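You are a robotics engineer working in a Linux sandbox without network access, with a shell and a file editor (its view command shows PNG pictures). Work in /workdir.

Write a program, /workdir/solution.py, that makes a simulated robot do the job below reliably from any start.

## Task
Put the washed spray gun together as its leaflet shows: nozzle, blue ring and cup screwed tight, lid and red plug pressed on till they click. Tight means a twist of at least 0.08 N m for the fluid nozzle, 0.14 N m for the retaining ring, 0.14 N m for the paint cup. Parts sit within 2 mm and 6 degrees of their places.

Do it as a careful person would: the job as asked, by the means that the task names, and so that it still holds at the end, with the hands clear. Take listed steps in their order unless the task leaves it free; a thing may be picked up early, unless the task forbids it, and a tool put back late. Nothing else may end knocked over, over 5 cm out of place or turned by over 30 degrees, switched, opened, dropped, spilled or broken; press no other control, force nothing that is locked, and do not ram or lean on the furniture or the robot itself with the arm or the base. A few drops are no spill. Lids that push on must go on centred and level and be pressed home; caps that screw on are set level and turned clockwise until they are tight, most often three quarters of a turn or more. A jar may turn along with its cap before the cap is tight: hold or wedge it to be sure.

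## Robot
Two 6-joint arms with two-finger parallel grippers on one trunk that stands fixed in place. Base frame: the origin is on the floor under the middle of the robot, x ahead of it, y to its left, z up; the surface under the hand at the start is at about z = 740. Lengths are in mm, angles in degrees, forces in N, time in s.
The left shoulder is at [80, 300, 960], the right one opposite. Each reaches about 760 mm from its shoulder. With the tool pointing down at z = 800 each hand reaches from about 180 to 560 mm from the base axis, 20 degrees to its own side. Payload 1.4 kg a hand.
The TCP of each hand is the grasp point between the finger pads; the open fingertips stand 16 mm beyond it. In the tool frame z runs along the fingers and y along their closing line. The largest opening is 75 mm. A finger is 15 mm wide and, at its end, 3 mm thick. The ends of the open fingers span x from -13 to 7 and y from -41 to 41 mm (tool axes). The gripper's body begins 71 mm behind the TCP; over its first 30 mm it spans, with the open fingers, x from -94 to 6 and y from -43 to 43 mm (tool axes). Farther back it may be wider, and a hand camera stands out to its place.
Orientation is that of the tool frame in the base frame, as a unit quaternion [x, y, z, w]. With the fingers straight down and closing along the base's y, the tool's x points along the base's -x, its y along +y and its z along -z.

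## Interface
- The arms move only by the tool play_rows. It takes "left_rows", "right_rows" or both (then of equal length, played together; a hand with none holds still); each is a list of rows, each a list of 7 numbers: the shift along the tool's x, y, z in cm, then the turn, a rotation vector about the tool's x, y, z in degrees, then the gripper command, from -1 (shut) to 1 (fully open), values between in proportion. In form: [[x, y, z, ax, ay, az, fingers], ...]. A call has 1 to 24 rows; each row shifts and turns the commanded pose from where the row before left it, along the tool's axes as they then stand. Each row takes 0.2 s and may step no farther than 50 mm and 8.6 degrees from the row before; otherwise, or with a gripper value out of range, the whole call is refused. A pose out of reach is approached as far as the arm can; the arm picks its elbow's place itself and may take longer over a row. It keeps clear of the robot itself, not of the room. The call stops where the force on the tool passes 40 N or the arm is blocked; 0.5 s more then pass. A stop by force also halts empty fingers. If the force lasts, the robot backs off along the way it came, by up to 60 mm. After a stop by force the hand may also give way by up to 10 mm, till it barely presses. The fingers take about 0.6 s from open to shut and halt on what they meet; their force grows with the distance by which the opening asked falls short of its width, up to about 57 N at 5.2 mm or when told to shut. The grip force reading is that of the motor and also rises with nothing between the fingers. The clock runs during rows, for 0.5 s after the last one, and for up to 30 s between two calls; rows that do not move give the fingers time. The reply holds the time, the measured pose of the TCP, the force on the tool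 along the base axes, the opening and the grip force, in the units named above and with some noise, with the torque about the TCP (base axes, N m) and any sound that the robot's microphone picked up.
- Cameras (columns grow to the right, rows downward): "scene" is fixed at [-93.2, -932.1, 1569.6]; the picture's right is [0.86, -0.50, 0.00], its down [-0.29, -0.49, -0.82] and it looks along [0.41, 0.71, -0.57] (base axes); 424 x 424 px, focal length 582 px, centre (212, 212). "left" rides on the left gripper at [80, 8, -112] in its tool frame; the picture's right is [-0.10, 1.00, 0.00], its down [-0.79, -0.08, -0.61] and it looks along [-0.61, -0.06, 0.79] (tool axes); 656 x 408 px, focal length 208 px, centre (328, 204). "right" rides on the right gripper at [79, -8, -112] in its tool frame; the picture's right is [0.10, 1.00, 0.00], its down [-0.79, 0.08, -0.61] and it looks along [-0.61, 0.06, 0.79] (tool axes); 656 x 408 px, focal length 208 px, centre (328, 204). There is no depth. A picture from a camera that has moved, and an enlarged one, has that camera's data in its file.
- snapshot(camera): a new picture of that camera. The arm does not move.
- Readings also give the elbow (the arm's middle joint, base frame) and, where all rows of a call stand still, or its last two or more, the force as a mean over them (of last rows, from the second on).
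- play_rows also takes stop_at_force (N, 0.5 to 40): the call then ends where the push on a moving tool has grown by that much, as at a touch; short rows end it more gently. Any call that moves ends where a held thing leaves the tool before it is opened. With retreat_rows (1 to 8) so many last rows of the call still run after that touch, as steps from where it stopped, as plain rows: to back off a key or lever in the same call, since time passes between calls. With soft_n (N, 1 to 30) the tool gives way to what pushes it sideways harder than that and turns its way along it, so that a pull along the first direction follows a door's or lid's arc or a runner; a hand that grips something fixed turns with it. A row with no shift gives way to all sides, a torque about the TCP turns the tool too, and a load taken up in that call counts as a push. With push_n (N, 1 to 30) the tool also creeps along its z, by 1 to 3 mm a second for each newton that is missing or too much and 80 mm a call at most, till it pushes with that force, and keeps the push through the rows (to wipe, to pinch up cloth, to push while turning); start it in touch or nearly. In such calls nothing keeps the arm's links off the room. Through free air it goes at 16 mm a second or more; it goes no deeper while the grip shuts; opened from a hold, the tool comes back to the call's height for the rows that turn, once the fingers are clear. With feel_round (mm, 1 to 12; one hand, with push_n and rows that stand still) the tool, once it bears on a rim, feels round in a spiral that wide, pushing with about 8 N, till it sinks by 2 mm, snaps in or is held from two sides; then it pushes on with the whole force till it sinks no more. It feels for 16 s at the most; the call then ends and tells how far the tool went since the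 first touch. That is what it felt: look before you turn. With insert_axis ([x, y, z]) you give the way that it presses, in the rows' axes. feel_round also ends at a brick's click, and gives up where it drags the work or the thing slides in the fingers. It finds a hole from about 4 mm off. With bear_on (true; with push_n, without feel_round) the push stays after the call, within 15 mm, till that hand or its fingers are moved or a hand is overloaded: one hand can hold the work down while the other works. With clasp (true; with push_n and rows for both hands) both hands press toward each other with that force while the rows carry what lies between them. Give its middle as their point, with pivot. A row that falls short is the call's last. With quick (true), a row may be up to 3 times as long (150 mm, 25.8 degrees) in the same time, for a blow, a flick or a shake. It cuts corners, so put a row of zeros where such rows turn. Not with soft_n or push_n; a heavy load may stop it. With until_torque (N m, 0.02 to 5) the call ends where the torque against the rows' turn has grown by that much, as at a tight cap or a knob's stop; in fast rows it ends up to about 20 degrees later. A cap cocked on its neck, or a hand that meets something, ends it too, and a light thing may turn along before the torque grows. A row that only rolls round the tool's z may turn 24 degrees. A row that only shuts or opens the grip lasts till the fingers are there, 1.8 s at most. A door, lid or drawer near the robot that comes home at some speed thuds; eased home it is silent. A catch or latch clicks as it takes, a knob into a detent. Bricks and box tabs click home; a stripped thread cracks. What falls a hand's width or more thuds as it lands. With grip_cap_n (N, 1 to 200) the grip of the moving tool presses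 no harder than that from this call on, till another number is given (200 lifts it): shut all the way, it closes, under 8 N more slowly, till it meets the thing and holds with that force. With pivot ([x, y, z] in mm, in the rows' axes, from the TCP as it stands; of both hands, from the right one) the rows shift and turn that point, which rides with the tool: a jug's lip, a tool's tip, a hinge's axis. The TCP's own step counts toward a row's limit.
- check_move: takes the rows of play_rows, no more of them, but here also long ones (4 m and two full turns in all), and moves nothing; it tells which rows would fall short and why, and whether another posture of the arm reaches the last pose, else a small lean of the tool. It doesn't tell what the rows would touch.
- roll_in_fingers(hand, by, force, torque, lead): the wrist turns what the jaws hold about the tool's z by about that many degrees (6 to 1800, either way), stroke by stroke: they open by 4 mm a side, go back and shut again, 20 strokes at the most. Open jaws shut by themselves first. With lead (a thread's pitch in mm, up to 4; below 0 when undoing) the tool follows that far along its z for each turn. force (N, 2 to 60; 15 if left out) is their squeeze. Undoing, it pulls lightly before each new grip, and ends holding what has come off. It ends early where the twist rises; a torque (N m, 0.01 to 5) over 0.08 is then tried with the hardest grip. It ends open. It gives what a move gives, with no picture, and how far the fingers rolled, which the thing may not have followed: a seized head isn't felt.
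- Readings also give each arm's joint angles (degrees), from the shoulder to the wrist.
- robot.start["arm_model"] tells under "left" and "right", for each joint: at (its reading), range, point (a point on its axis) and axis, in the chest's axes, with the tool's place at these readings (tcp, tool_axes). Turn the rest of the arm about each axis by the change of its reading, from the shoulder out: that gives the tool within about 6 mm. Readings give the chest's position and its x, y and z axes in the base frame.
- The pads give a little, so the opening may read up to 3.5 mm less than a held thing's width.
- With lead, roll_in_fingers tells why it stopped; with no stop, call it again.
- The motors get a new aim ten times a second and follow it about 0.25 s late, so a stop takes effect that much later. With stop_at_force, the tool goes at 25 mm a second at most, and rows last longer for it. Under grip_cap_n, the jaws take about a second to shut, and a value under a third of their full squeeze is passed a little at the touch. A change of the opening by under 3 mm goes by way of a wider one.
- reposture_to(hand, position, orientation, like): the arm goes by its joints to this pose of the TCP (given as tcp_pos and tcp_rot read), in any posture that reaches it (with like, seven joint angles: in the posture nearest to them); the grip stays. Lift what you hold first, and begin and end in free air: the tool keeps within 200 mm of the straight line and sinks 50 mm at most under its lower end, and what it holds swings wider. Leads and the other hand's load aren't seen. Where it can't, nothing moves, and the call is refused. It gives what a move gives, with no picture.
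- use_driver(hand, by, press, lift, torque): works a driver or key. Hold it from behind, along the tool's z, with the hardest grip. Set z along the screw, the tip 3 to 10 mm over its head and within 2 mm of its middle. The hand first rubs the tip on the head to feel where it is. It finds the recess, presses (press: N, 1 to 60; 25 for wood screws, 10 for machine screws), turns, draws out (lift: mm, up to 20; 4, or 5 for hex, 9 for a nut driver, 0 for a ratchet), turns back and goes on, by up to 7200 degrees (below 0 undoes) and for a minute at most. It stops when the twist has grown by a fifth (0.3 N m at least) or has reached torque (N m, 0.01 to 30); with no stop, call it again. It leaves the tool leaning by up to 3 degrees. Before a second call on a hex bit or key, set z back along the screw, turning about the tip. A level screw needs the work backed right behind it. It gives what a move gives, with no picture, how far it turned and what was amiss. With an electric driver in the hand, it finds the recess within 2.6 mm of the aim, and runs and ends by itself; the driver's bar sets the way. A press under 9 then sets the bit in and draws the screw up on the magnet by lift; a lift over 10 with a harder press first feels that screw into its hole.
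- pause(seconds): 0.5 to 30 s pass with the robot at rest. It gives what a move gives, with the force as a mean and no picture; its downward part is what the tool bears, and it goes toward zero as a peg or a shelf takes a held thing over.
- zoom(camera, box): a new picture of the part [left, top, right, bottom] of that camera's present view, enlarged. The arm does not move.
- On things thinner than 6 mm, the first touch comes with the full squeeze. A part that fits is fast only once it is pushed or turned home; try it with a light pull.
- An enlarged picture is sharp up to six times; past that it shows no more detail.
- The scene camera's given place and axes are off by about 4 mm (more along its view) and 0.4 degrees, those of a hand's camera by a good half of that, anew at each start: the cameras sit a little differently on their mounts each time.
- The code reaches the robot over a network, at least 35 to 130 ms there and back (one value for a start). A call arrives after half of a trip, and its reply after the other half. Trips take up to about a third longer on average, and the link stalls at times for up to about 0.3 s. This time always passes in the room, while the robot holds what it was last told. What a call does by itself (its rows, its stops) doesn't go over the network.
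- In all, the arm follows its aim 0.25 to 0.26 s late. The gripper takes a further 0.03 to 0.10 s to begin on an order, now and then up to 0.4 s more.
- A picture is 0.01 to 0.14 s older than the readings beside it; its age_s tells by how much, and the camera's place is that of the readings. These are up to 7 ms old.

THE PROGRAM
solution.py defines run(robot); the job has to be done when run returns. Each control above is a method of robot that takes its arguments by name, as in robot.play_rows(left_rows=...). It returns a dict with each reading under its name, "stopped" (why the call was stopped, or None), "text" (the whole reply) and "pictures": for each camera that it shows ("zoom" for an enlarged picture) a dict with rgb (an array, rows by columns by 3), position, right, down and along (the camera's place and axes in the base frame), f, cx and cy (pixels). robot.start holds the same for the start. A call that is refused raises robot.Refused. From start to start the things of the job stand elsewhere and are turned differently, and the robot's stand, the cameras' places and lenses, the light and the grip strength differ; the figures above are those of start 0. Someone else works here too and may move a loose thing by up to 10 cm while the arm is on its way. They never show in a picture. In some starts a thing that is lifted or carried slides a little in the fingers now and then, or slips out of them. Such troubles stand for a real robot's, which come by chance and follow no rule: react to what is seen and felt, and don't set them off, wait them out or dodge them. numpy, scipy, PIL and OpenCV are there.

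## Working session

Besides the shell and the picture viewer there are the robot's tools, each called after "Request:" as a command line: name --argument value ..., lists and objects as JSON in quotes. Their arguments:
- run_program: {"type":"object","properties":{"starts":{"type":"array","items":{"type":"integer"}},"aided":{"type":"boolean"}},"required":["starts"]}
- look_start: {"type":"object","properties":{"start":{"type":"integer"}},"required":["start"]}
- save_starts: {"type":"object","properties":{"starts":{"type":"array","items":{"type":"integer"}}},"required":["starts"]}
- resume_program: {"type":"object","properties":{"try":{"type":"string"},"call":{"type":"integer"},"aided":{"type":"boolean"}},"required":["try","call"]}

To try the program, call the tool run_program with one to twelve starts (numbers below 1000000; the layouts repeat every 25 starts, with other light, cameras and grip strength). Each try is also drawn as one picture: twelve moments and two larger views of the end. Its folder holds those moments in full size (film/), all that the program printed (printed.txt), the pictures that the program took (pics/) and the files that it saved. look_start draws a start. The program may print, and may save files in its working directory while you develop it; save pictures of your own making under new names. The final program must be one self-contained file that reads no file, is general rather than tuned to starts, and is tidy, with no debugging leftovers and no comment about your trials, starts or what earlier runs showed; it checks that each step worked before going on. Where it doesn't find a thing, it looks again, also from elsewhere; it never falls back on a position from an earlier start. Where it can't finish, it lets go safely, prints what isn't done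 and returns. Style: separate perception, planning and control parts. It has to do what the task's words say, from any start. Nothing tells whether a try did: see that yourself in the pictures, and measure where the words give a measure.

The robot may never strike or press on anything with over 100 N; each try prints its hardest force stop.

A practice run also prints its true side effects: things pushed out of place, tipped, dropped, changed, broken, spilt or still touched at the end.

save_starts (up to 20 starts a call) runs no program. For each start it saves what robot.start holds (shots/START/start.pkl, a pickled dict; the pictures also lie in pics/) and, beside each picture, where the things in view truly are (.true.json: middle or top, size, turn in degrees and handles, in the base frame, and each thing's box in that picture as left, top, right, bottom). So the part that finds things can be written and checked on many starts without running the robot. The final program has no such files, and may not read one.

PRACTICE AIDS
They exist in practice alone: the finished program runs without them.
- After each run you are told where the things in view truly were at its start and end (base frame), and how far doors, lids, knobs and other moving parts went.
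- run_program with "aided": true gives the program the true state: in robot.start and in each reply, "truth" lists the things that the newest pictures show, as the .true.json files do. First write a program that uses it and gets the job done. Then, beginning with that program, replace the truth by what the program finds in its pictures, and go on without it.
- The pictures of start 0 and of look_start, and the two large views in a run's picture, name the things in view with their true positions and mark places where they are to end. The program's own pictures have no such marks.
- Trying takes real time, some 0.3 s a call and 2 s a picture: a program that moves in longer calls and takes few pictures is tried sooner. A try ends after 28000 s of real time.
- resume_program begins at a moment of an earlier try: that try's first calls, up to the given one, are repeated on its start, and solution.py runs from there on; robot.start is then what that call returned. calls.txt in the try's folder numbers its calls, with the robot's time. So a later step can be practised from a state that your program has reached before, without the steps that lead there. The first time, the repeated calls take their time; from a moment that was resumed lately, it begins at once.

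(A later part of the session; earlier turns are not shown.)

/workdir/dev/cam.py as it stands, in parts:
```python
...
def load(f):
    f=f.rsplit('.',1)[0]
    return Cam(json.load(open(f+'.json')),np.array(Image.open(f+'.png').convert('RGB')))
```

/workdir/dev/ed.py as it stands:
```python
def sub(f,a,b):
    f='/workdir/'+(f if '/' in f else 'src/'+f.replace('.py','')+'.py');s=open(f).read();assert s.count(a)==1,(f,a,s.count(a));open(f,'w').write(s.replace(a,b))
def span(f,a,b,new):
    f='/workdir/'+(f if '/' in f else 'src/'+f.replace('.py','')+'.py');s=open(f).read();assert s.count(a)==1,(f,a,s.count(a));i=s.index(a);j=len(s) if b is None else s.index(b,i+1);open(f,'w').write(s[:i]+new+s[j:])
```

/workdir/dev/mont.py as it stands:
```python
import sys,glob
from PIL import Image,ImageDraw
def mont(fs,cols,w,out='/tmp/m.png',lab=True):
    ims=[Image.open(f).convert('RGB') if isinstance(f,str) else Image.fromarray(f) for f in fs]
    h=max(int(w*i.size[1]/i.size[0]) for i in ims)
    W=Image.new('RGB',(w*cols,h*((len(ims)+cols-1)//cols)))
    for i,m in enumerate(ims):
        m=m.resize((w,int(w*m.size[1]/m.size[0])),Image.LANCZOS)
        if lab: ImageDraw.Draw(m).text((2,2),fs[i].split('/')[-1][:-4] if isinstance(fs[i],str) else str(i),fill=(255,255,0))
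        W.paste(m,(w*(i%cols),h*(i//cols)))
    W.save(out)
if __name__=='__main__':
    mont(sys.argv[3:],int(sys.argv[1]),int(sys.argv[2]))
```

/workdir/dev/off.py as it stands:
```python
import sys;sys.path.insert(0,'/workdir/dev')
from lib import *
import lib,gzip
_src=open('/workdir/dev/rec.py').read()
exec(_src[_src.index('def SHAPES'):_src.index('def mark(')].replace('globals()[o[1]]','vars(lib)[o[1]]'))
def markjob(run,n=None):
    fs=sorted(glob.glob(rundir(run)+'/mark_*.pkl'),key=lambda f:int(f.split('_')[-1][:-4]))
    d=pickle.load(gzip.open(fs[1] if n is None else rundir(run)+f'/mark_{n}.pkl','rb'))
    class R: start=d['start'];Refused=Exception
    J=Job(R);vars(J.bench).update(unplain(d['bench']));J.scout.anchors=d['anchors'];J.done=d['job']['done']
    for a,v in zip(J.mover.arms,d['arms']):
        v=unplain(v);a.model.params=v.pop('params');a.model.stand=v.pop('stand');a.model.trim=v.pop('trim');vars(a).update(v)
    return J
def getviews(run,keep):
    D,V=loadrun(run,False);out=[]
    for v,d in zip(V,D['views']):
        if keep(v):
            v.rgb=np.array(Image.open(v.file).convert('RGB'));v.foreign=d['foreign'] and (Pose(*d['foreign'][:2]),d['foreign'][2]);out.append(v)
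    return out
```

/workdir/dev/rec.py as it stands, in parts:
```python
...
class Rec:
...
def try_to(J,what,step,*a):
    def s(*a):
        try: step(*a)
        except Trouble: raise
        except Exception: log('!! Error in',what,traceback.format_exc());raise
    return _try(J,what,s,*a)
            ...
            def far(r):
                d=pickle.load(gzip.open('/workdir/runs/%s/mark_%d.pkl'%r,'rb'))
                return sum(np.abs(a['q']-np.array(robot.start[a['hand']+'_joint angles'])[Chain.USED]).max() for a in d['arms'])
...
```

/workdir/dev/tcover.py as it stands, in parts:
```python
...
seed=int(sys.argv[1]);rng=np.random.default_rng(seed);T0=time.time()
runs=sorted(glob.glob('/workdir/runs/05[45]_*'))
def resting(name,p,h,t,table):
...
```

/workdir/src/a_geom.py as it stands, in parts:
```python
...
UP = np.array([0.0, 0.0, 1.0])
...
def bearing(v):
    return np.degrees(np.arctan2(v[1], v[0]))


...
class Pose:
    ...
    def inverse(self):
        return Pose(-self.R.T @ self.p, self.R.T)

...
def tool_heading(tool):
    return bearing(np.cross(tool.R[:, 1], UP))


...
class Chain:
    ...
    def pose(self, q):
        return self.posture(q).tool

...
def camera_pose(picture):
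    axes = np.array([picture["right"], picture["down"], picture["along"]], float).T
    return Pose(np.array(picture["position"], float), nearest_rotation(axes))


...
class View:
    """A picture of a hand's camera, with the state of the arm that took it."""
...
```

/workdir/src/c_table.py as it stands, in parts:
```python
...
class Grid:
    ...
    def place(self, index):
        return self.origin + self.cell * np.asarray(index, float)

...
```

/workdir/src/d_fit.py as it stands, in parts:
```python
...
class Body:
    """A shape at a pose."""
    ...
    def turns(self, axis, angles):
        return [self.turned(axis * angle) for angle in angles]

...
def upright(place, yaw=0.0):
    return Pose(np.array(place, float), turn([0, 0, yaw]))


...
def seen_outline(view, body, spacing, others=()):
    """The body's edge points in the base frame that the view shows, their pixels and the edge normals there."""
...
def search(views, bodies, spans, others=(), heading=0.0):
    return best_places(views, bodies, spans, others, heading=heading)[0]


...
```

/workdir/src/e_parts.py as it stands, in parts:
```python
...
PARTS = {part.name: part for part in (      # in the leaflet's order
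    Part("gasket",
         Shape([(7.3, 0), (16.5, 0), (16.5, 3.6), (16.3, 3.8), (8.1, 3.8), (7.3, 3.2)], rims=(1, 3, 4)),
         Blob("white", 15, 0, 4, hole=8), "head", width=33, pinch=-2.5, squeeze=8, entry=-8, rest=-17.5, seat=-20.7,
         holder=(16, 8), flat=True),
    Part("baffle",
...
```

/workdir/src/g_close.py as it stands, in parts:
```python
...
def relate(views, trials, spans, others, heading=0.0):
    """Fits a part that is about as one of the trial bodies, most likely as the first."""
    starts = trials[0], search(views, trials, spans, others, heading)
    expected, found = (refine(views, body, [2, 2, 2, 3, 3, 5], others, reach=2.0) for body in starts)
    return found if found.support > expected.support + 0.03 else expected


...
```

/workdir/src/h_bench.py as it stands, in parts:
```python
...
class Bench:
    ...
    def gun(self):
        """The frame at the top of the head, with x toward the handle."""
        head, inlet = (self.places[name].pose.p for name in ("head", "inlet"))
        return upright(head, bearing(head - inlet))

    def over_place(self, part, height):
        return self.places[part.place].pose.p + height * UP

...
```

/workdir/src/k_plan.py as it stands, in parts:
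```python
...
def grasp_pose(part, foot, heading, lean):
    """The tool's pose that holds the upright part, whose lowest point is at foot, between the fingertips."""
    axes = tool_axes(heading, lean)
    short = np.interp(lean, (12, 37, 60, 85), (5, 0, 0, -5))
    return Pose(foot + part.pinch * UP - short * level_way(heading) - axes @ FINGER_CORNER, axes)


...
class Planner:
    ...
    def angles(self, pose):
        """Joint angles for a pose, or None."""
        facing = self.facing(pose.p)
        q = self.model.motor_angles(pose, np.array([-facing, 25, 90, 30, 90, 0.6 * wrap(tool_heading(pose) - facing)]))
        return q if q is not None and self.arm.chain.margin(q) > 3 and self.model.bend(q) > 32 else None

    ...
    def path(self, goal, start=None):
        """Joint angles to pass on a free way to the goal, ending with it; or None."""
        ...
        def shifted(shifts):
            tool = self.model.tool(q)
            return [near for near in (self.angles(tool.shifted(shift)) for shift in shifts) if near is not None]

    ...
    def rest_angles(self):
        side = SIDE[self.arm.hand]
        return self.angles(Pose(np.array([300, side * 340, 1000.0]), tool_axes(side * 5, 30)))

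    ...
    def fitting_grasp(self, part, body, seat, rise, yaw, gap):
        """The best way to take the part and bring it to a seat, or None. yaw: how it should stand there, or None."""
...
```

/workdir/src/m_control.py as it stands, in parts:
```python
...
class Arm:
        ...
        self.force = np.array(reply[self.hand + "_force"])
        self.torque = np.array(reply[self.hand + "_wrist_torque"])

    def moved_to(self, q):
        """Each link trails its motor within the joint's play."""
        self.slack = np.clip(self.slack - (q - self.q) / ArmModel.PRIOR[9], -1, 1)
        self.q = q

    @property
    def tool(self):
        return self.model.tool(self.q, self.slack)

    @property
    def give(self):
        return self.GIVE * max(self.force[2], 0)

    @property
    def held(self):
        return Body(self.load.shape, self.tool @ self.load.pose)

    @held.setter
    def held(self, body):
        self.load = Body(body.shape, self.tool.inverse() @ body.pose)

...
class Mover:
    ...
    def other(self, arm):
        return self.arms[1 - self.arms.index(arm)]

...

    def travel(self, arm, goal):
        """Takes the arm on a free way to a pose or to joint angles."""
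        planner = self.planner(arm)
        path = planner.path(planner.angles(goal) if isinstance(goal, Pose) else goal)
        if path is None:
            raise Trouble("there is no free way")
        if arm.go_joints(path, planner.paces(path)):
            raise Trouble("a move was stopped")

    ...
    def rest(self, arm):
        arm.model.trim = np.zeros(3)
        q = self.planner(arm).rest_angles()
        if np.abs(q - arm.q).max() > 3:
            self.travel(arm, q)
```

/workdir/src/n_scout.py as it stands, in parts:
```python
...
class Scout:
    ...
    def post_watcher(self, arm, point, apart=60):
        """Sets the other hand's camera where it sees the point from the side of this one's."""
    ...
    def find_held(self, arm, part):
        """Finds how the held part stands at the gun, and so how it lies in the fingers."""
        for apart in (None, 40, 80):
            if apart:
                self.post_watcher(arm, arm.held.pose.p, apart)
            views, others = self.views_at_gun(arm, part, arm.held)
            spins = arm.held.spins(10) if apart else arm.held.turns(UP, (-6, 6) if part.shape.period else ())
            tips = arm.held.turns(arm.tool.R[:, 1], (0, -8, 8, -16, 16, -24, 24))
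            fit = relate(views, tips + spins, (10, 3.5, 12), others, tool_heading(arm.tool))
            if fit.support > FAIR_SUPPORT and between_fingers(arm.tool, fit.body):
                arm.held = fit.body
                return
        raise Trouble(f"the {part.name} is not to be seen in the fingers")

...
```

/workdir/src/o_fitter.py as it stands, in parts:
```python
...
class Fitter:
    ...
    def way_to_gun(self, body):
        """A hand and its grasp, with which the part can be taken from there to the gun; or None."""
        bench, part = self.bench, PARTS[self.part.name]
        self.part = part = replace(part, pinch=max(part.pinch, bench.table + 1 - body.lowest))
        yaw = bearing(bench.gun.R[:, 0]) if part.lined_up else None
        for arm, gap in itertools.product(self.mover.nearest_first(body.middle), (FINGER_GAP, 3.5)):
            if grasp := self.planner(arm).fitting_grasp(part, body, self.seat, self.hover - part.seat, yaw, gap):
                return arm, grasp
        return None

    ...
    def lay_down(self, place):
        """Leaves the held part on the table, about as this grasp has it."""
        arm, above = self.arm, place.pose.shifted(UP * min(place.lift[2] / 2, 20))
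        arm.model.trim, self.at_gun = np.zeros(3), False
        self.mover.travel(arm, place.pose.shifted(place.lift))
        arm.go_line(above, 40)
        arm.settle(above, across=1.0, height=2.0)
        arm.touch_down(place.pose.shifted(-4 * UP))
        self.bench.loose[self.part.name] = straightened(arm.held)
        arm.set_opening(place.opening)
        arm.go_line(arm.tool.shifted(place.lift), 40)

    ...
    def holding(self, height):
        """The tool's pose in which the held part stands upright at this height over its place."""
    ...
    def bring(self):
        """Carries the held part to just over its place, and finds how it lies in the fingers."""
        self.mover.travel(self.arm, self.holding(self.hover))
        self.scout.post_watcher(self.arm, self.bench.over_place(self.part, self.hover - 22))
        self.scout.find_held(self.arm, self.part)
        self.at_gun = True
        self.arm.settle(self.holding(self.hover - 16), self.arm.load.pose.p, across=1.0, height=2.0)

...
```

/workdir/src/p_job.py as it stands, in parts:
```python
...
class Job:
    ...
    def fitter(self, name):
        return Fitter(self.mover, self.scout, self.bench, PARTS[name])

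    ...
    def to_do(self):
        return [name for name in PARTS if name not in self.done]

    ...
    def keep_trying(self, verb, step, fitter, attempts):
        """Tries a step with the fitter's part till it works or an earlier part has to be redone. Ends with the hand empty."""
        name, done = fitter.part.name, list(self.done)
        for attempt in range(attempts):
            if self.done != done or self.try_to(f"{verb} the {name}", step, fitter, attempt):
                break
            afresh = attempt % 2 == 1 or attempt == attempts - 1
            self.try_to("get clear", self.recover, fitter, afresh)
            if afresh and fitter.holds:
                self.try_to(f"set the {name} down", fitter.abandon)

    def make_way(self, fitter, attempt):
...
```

View /workdir/runs/059_start150/film.png

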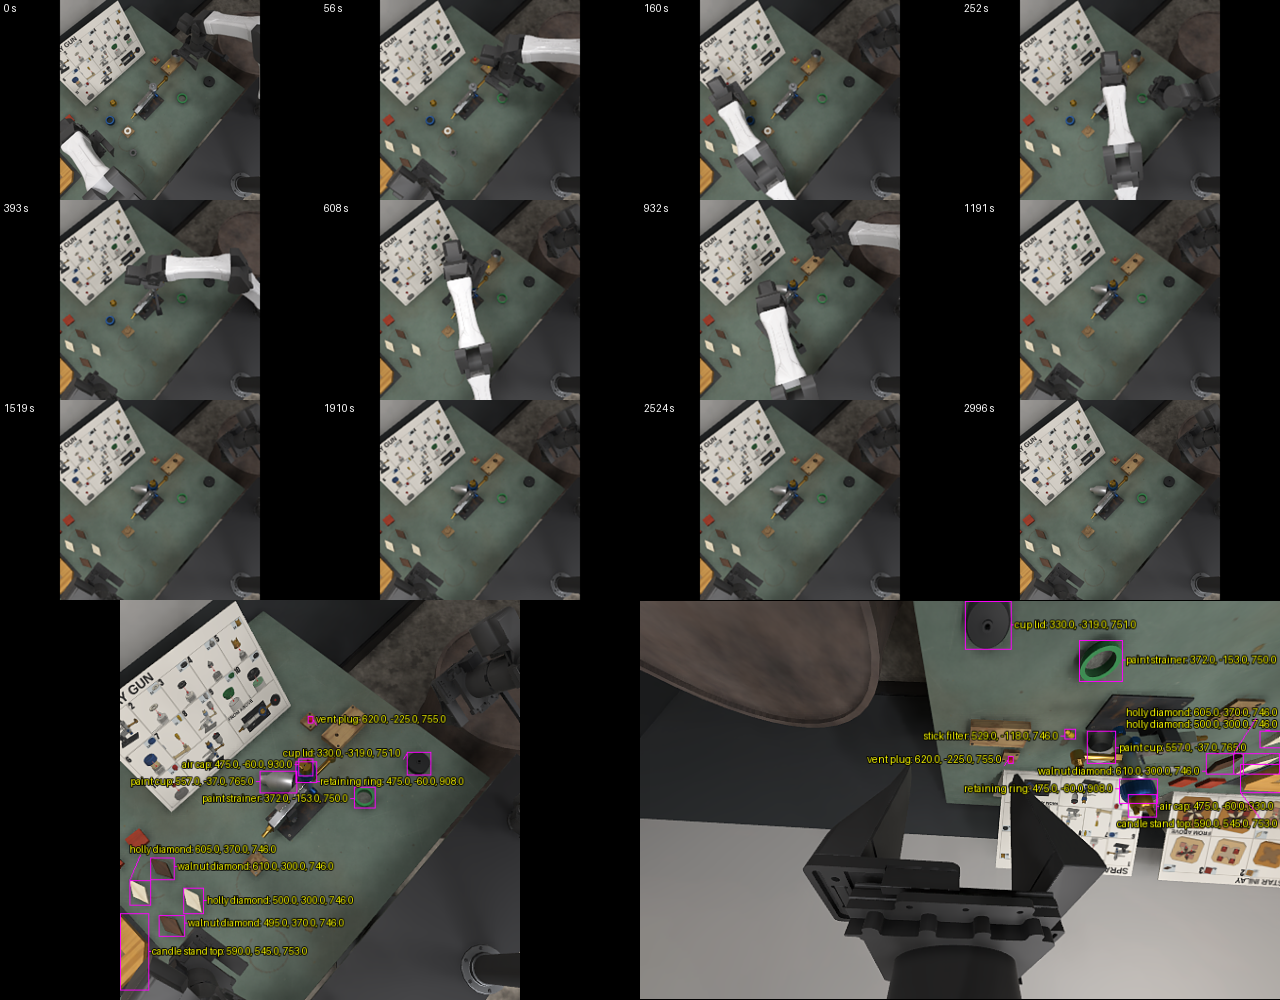

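```bash
cd /workdir && cat > /tmp/pp.py <<'E'
import sys,glob,os;sys.path.insert(0,'/workdir/dev')
from mont import mont
from PIL import Image
import numpy as np
run=glob.glob(f'/workdir/runs/{sys.argv[1]}')[0];a,b=int(sys.argv[2]),int(sys.argv[3])
fs=sorted(glob.glob(run+'/pics/*.png'),key=lambda f:int(os.path.basename(f).split('_')[0]))
calls=[l.split() for l in open(run+'/calls.txt')];pc=[c for c in calls if c[-1] in('zoom','snapshot')]
fs=fs[len(fs)-len(pc):]
sel=[(c,f) for c,f in zip(pc,fs) if a<=int(c[0])<=b]
import cv2
ims=[]
for c,f in sel:
    im=np.ascontiguousarray(np.array(Image.open(f).convert('RGB'))[::-1,::-1]);cv2.putText(im,f'{c[0]} {c[1]} {os.path.basename(f)[:-4]}',(4,40),0,1.1,(255,255,0),3);ims.append(im)
print(len(ims));mont(ims,int(sys.argv[4]),int(sys.argv[5]),sys.argv[6],lab=False)
E
awk '$2>740 && $2<960{print $1}' runs/059_start150/calls.txt | sed -n '1p;$p'; python3 /tmp/pp.py 059_start150 455 560 6 320 /tmp/m.png
```

```text
421
562
42
```

View /tmp/m.png

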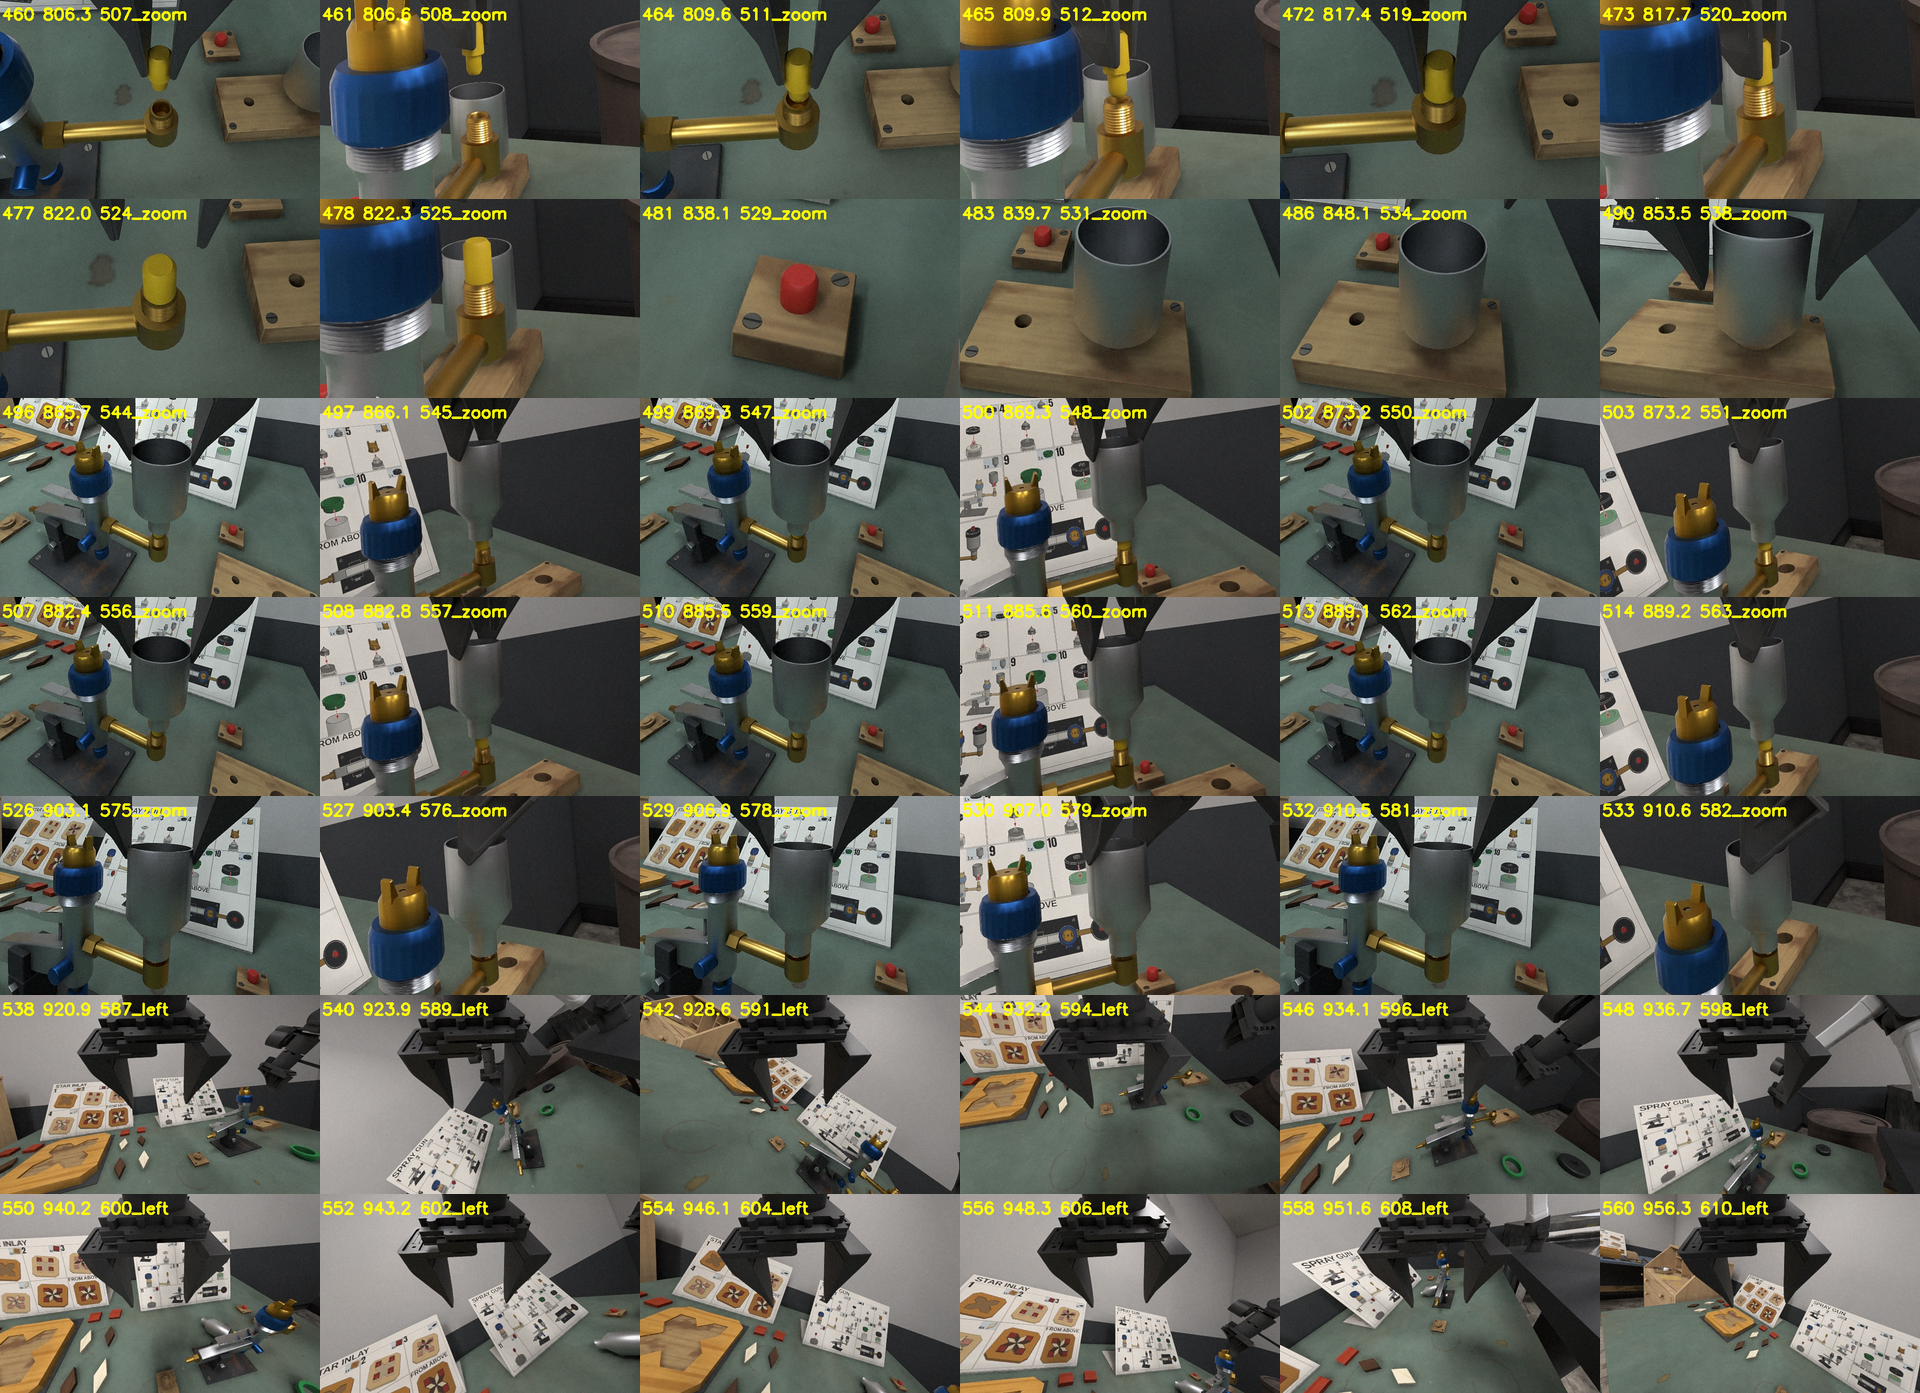

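```bash
cd /workdir && python3 /tmp/pp.py 059_start151 575 690 8 240 /tmp/m.png; grep -h -A3 " bring$" runs/05[2-8]*/log.txt | grep -c . ; for f in runs/05[2-8]*/log.txt runs/04[5-9]*/log.txt; do grep -v "anchor\|aim_camera" $f | grep -A1 " bring$" | grep relate | sed "s#^#$(echo $f | cut -d/ -f2) #"; done | python3 -c "
import sys,re
for l in sys.stdin:
    m=re.search(r'moved \[(.*?)\]',l);v=[float(x) for x in m.group(1).split()]
    if max(map(abs,v))>3.2: print(l.strip()[:150])
"; sed -n 1,140p src/d_fit.py | grep -n "def " ; grep -n "def search" -A40 src/d_fit.py; grep -n "def best_places" -A45 src/d_fit.py
```

```text
46
2184
053_start204  570   relate: air cap [ 3.14  1.3  38.49] tilt [0.03 0.43] line -0.5 moved [ 1.48 -0.88  3.26] s0.66 n544
053_start215  209   relate: gasket [-2.14 -1.98 25.86] tilt [ 5.13 -6.14] moved [-0.   -1.43  4.54] s0.39 n379
053_start215  309   relate: baffle [ 0.94  0.75 19.56] tilt [-0.91  0.14] moved [ 0.93  0.47 -3.62] s0.68 n582
053_start215  477   relate: baffle [ 1.78  0.64 19.61] tilt [-1.77  0.95] moved [ 1.58  0.46 -3.33] s0.67 n566
054_start123  346   relate: ring [ 0.55  0.71 51.7 ] tilt [ 0.71 -0.07] moved [0.23 0.04 3.27] s0.59 n531
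055_start132  330   relate: air cap [ 2.42  2.21 35.54] tilt [0.13 0.54] line 0.6 moved [ 1.46 -1.08  4.39] s0.62 n527
055_start132  382   relate: ring [-2.24 -1.92 37.32] tilt [0.14 0.08] moved [ 1.62 -0.65 -6.52] s0.84 n612
055_start132  724   relate: lid [ 4.06  2.56 96.11] tilt [-1.22 -0.46] moved [ 4.28  0.8  -7.12] s0.80 n771
057_start300  604   relate: plug [  0.05   1.02 114.62] tilt [-2.7  -3.26] moved [1.03 0.88 4.53] s0.77 n257
058_start304  312   relate: strainer [ 1.07  3.59 93.47] tilt [-4.21 -1.75] moved [ 2.1   0.84 -3.37] s0.75 n803
045_start30  444   relate: ring [-1.72 -2.01 45.65] tilt [0.05 0.7 ] moved [ 0.48 -0.79 -4.  ] s0.77 n578
24:    def __post_init__(self):
36:    def contains(self, local, core=False):
45:    def distance(self, local):
53:    def hides(self, local, eye, core=False):
60:    def outline(self, eye, spacing):
94:    def middle(self):
98:    def axis(self):
102:    def yaw(self):
106:    def tilt(self):
110:    def lies(self):
114:    def on_head(self):
118:    def lowest(self):
122:    def shifted(self, by):
125:    def turned(self, by):
128:    def turns(self, axis, angles):
131:    def spins(self, step=7.5):
140:    def __init__(self, members):
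264:def search(views, bodies, spans, others=(), heading=0.0):
265-    return best_places(views, bodies, spans, others, heading=heading)[0]
266-
267-
268-def edge_candidates(image, pixels, normals, reach, width):
269-    """For each outline point, the offsets along its normal and the strengths of its three best edges."""
270-    offsets = np.arange(-np.ceil(reach) - 1.5, np.ceil(reach) + 2, 0.5)
271-    line = pixels[:, None] + normals[:, None] * offsets[:, None]
272-    along = np.c_[-normals[:, 1], normals[:, 0]][:, None]
273-    colours = sum(sample(image, line + along * s * width) for s in (-1, -0.5, 0, 0.5, 1)) / 5
274-    slope = np.linalg.norm(colours[:, 2:] - colours[:, :-2], axis=2)
275-    before, here, after = slope[:, :-2], slope[:, 1:-1], slope[:, 2:]
276-    peaks = np.where((here > before) & (here >= after), here, 0)
277-    top = np.argsort(-peaks, axis=1)[:, :3]
278-    before, here, after, peaks = (np.take_along_axis(a, top, 1) for a in (before, here, after, peaks))
279-    finer = 0.25 * (after - before) / np.maximum(2 * here - before - after, 1e-6)
280-    faint = max(0.05, 2.5 * np.percentile(slope, 30))
281-    return offsets[2:-2][top] + np.clip(finer, -0.25, 0.25), peaks ** 2 / (peaks ** 2 + faint ** 2)
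282-
283-
284-@dataclass
285-class Fit:
286-    """A body as it was found in pictures."""
287-    body: Body
288-    support: float      # the share of the outline that lies on edges
289-    count: int          # how many outline points were in sight
290-
291-
292-def refine(views, body, spread, others=(), reach=1.5):
293-    """Moves the body till its outline lies on the views' edges.
294-
295-    spread: how far its middle may shift along x, y, z and it may turn about its own axes. reach: how far to look for edges.
296-    """
297-    first = body
298-    firmness = np.diag((np.array(spread, float) * [1, 1, 1, 1, 1, bool(body.shape.period)] + 1e-3) ** -2)
299-    firmness[3:, 3:] = body.pose.R @ firmness[3:, 3:] @ body.pose.R.T
300-    spacing = float(np.clip(body.shape.reach / 30, 0.35, 1.0))
301-    scales = [view.f / max(view.project(body.middle)[1], 20) for view in views]
302-    images = [toned(view, float(np.clip(0.13 * scale, 0.7, 1.2))) for view, scale in zip(views, scales)]
303-    for wide in (reach, 0.6 * reach, 0.6, 0.45):
304-        rows, offsets, strengths, tolerance = [], [], [], []
242:def best_places(views, bodies, spans, others=(), fineness=28, heading=0.0):
243-    """The trial bodies, each moved to where its outline meets the most edges; the best first.
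244-
245-    spans: how far they may move along the heading, across it and in height.
246-    """
247-    cell = float(np.clip(bodies[0].shape.reach, 10, 28)) / fineness
248-    maps = [EdgeMap(view, cell * view.f / max(view.project(bodies[0].middle)[1], 20)) for view in views]
249-    steps = [cell * np.arange(-int(span / cell), int(span / cell) + 1) for span in spans]
250-    shifts = np.stack(np.meshgrid(*steps), -1).reshape(-1, 3)
251-    far = ((shifts / (np.array(spans) + 1e-6)) ** 2).sum(1)
252-    shifts, far = shifts[far <= 1] @ turn(UP * heading).T, far[far <= 1]
253-    found = []
254-    for body in bodies:
255-        scores = -0.03 * far
256-        for view, edges in zip(views, maps):
257-            _, pixels, normals = seen_outline(view, body, min(2.5 * cell, 3), others)
258-            moves = view.project(body.middle + shifts)[0] - view.project(body.middle)[0]
259-            scores += edges.response(pixels, normals, moves) / max(len(pixels), 20) / len(views)
260-        found.append((scores.max(), body.shifted(shifts[scores.argmax()])))
261-    return [body for _, body in sorted(found, key=lambda pair: -pair[0])]
262-
263-
264-def search(views, bodies, spans, others=(), heading=0.0):
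265-    return best_places(views, bodies, spans, others, heading=heading)[0]
266-
267-
268-def edge_candidates(image, pixels, normals, reach, width):
269-    """For each outline point, the offsets along its normal and the strengths of its three best edges."""
270-    offsets = np.arange(-np.ceil(reach) - 1.5, np.ceil(reach) + 2, 0.5)
271-    line = pixels[:, None] + normals[:, None] * offsets[:, None]
272-    along = np.c_[-normals[:, 1], normals[:, 0]][:, None]
273-    colours = sum(sample(image, line + along * s * width) for s in (-1, -0.5, 0, 0.5, 1)) / 5
274-    slope = np.linalg.norm(colours[:, 2:] - colours[:, :-2], axis=2)
275-    before, here, after = slope[:, :-2], slope[:, 1:-1], slope[:, 2:]
276-    peaks = np.where((here > before) & (here >= after), here, 0)
277-    top = np.argsort(-peaks, axis=1)[:, :3]
278-    before, here, after, peaks = (np.take_along_axis(a, top, 1) for a in (before, here, after, peaks))
279-    finer = 0.25 * (after - before) / np.maximum(2 * here - before - after, 1e-6)
280-    faint = max(0.05, 2.5 * np.percentile(slope, 30))
281-    return offsets[2:-2][top] + np.clip(finer, -0.25, 0.25), peaks ** 2 / (peaks ** 2 + faint ** 2)
282-
283-
284-@dataclass
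285-class Fit:
286-    """A body as it was found in pictures."""
287-    body: Body
```

View /tmp/m.png

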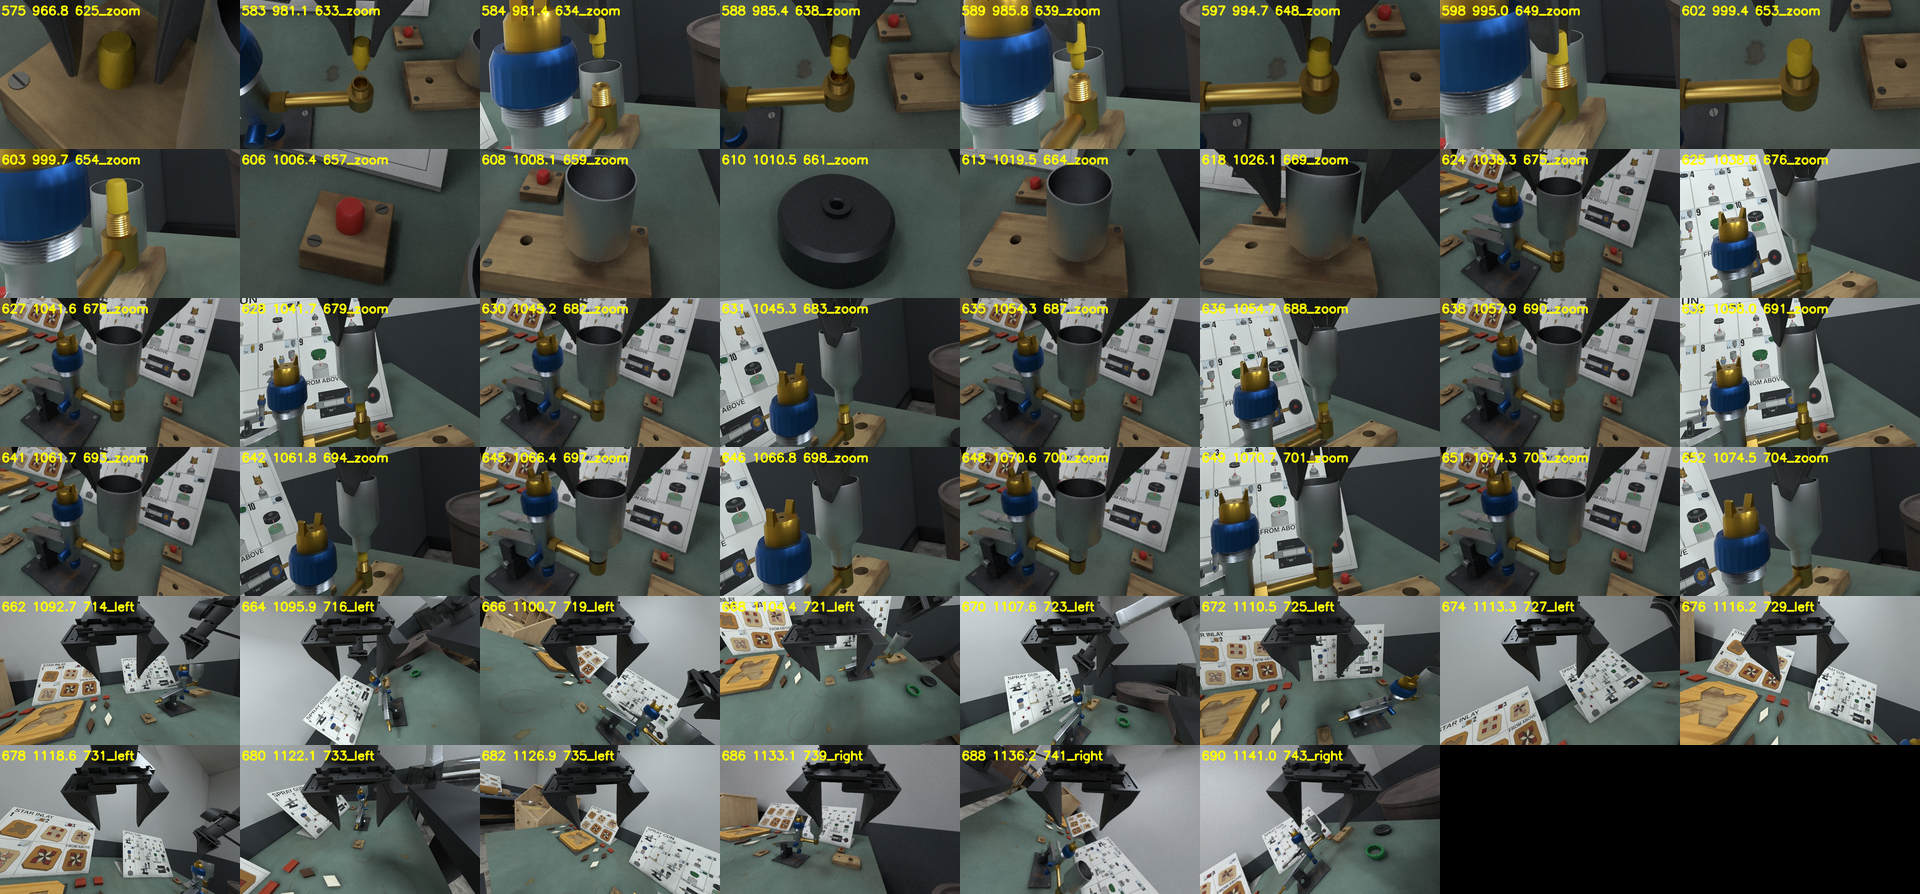

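```bash
cd /workdir && cat > /tmp/e.py <<'E'
import sys;sys.path.insert(0,'/workdir/dev')
from ed import *
sub('e_parts','''    @property
    def waist(self):''','''    @property
    def slides(self):
        """Steps down the way that it can slide in the fingers and still be held, beginning with none."""
        return np.arange(0, self.highest_pinch - self.pinch + 1, 15)

    @property
    def waist(self):''')
sub('n_scout','''            fit = relate(views, tips + spins, (10, 3.5, 12), others, tool_heading(arm.tool))
''','''            trials = [body.shifted(-UP * slide) for slide in part.slides for body in tips + spins]
            fit = relate(views, trials, (10, 3.5, 12), others, tool_heading(arm.tool))
''')
sub('m_control','''    def travel(self, arm, goal):
        """Takes the arm on a free way to a pose or to joint angles."""
        planner = self.planner(arm)
''','''    def travel(self, arm, goal, slide=0.0):
        """Takes the arm on a free way to a pose or to joint angles, with room for its load to slide down that far."""
        planner = self.planner(arm)
        planner.load = arm.load and arm.load.shifted(-slide * arm.load.axis)
''')
sub('o_fitter','''        self.mover.travel(self.arm, self.holding(self.hover))
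        self.scout.post_watcher(self.arm, self.bench.over_place(self.part, self.hover - 22))
''','''        slide = self.part.slides[-1]
        self.mover.travel(self.arm, self.holding(self.hover + slide), slide)
        self.scout.post_watcher(self.arm, self.bench.over_place(self.part, self.hover - 22))
''')
sub('o_fitter','''        yaw = bearing(bench.gun.R[:, 0]) if part.lined_up else None
''','''        yaw = bearing(bench.gun.R[:, 0]) if part.lined_up else None
        rise = self.hover + part.slides[-1] - part.seat
''')
sub('o_fitter','fitting_grasp(part, body, self.seat, self.hover - part.seat, yaw, gap)','fitting_grasp(part, body, self.seat, rise, yaw, gap)')
sub('o_fitter','''        arm.model.trim, self.at_gun = np.zeros(3), False
        self.mover.travel(arm, place.pose.shifted(place.lift))
''','''        arm.model.trim = np.zeros(3)
        self.mover.travel(arm, place.pose.shifted(place.lift))
        self.at_gun = False
''')
sub('p_job','''            self.try_to("get clear", self.recover, fitter, afresh)
            if afresh and fitter.holds:
                self.try_to(f"set the {name} down", fitter.abandon)
''','''            clear = self.try_to("get clear", self.recover, fitter, afresh)
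            if afresh and fitter.holds:
                self.try_to(f"set the {name} down", fitter.abandon)
            if not clear and not fitter.holds:
                self.try_to("get clear", self.recover, fitter, afresh)
''')
E
python3 /tmp/e.py; cat > /tmp/ts.py <<'E'
import sys,time;sys.path.insert(0,'/workdir/dev')
from off import *
print({n:p.slides for n,p in PARTS.items()})
J=markjob('55_132');arm=J.mover.arms[1];part=PARTS['cup'];ims=[]
for run,n in (('059_start150',544),('059_start151',675),('059_start151',693)):
    f=f'/workdir/runs/{run}/pics/{n}_zoom';d=json.load(open(f+'.json'));d['rgb']=np.array(Image.open(f+'.png').convert('RGB'))
    cam=camera_pose(d);tool=cam@arm.model.given_mount.inverse()
    v=View(d['rgb'],d['f'],np.array([d['cx'],d['cy']])-0.5,'right',arm.q,arm.slack,48.,tool,cam)
    lean=np.degrees(np.arccos(-tool.R[2,2]));h=tool_heading(tool)
    g=grasp_pose(part,np.zeros(3),h,lean);held=Body(part.shape,upright(tool.p-g.p))
    tips=held.turns(tool.R[:,1],(0,-8,8,-16,16,-24,24))
    for sl in ([0],part.slides):
        t=time.time();fit=relate([v],[b.shifted(-UP*s) for s in sl for b in tips],(10,3.5,12),[],h)
        print(run,n,len(sl),'lean',round(lean),fit.body.middle-held.middle,round(fit.body.tilt),round(fit.support,2),round(time.time()-t,1))
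    im=v.rgb.copy()
    for b,c in ((held,(0,255,255)),(fit.body,(255,0,255))):
        for p in seen_outline(v,b,1.2,[])[1]: cv2.circle(im,tuple(np.round(p).astype(int).tolist()),1,c,-1)
    ims.append(im[::-1,::-1])
mont(ims,3,600,lab=False)
E
cat > /tmp/tg.py <<'E'
import sys,time;sys.path.insert(0,'/workdir/dev')
from off import *
for run in sorted(glob.glob('/workdir/runs/05[45]_*'))[::3]:
    key=os.path.basename(run).replace('start','')
    for m in sorted(int(f.split('_')[-1][:-4]) for f in glob.glob(run+'/mark_*.pkl'))[5:9]:
        J=markjob(key,m);name=J.to_do[0]
        if name!='cup' or name not in J.bench.loose: continue
        F=J.fitter(name);arm,g=F.way_to_gun(J.bench.loose[name]);F.arm,F.grasp=arm,g
        P=F.planner(arm);g0=P.fitting_grasp(F.part,g.body,F.seat,F.hover-F.part.seat,None,6.0)
        d=lambda g:(round(tool_heading(g.pose)),round(np.degrees(np.arccos(-g.pose.R[2,2]))),round(g.put),np.round(g.span).tolist())
        up=g.pose.shifted(g.lift+16*UP);arm.q=P.angles(up);arm.opening=48;arm.load=Body(g.body.shape,g.pose.inverse()@g.body.pose);del J.bench.loose['cup'];arm.trail=[]
        o=J.mover.other(arm);o.q=J.mover.planner(o).rest_angles()
        out=[]
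        arm.go_joints=lambda path,paces:out.append(([arm.model.tool(q).p.round() for q in path],paces))
        J.mover.travel(arm,F.holding(F.hover+30),30)
        print(key,d(g),d(g0),out,flush=True)
E
(timeout 200 python3 /tmp/ts.py &  timeout 200 python3 /tmp/tg.py; wait)
```

```text
{'gasket': array([0.]), 'baffle': array([0.]), 'nozzle': array([0.]), 'air cap': array([0.]), 'ring': array([0.]), 'filter': array([0.]), 'cup': array([ 0., 15., 30.]), 'strainer': array([0.]), 'lid': array([0.]), 'plug': array([0.])}
059_start150 544 1 lean 29 [-0.4   0.05 -0.18] 1 0.39 0.2
059_start150 544 3 lean 29 [ -1.58   2.07 -30.69] 1 0.75 0.2
059_start151 675 1 lean 32 [-0.51 -0.17  0.37] 1 0.31 0.1
059_start151 675 3 lean 32 [ -0.42   2.67 -24.38] 4 0.68 0.2
059_start151 693 1 lean 32 [ 0.65 -0.32 -0.16] 1 0.33 0.1
059_start151 693 3 lean 32 [ -0.52   2.65 -24.39] 4 0.64 0.2
054_123 (1, 30, 16, [-49.0, 81.0]) (1, 30, 21, [-49.0, 91.0]) [([array([ 444., -211., 1013.]), array([ 467., -145.,  993.])], array([40., 40.]))]
054_126 (1, 30, 21, [-49.0, 91.0]) (1, 30, 21, [-49.0, 91.0]) [([array([ 481., -238.,  996.]), array([ 468., -145.,  994.])], array([40., 40.]))]
054_129 (1, 30, 21, [-49.0, 91.0]) (1, 30, 21, [-49.0, 91.0]) [([array([ 479., -237.,  995.]), array([ 466., -147.,  992.])], array([40., 40.]))]
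054_143 (-10, 30, 8, [-62.0, 78.0]) (-10, 30, 8, [-62.0, 78.0]) [([array([ 495., -326.,  997.]), array([ 469., -242.,  995.])], array([40., 40.]))]
055_131 (1, 30, 21, [-49.0, 91.0]) (1, 30, 21, [-49.0, 91.0]) [([array([ 476., -239.,  998.]), array([ 463., -146.,  996.])], array([40., 40.]))]
055_134 (1, 30, 21, [-49.0, 91.0]) (1, 30, 21, [-49.0, 91.0]) [([array([ 479., -238.,  997.]), array([ 466., -145.,  995.])], array([40., 40.]))]
055_137 (1, 30, 21, [-49.0, 91.0]) (1, 30, 21, [-49.0, 91.0]) [([array([ 443., -210., 1014.]), array([ 466., -144.,  994.])], array([40., 40.]))]
```

View /tmp/m.png

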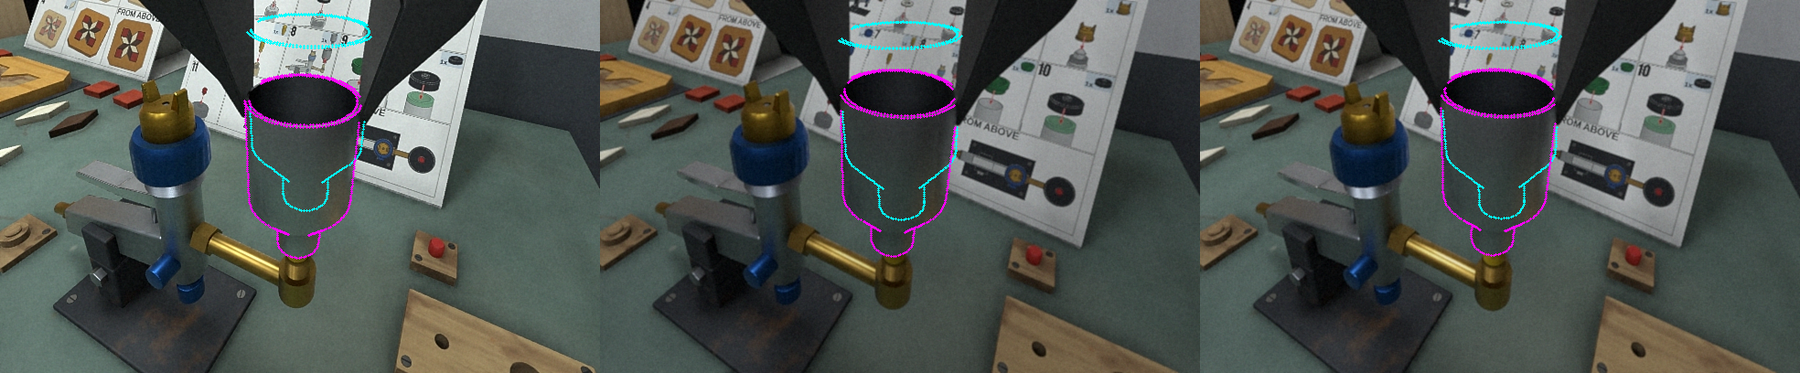

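```bash
cd /workdir && python3 - <<'E'
import glob
calls=[l.split() for l in open('/workdir/runs/059_start144/calls.txt')]
print([int(c[0]) for c in calls if c[-1]=='zoom' and 100<int(c[0])<560])
E
python3 - <<'E'
import sys,glob,os;sys.path.insert(0,'/workdir/dev')
from mont import mont
from PIL import Image
import numpy as np,cv2
run='/workdir/runs/059_start144'
fs=sorted(glob.glob(run+'/pics/*.png'),key=lambda f:int(os.path.basename(f).split('_')[0]))
calls=[l.split() for l in open(run+'/calls.txt')];pc=[c for c in calls if c[-1] in('zoom','snapshot')]
fs=fs[len(fs)-len(pc):]
sel=[(c,f) for c,f in zip(pc,fs) if 118<=int(c[0])<=300 and c[-1]=='zoom'][:48]
ims=[]
for c,f in sel:
    im=np.ascontiguousarray(np.array(Image.open(f).convert('RGB'))[::-1,::-1]);cv2.putText(im,f'{c[0]}',(4,50),0,1.6,(255,255,0),3);ims.append(im)
mont(ims,8,230,'/tmp/m2.png',lab=False)
E
```

```text
[101, 105, 106, 109, 110, 116, 117, 121, 122, 125, 127, 129, 131, 134, 189, 191, 193, 196, 198, 200, 202, 203, 205, 209, 211, 266, 268, 270, 273, 275, 277, 279, 280, 282, 284, 286, 288, 343, 345, 347, 350, 352, 354, 356, 357, 359, 361, 363, 365, 420, 422, 424, 427, 429, 431, 433, 434, 436, 438, 440, 444, 447, 504, 506, 508, 511, 513, 515, 517, 518, 520, 522, 524, 526, 528, 530, 532, 535, 538, 542]
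```

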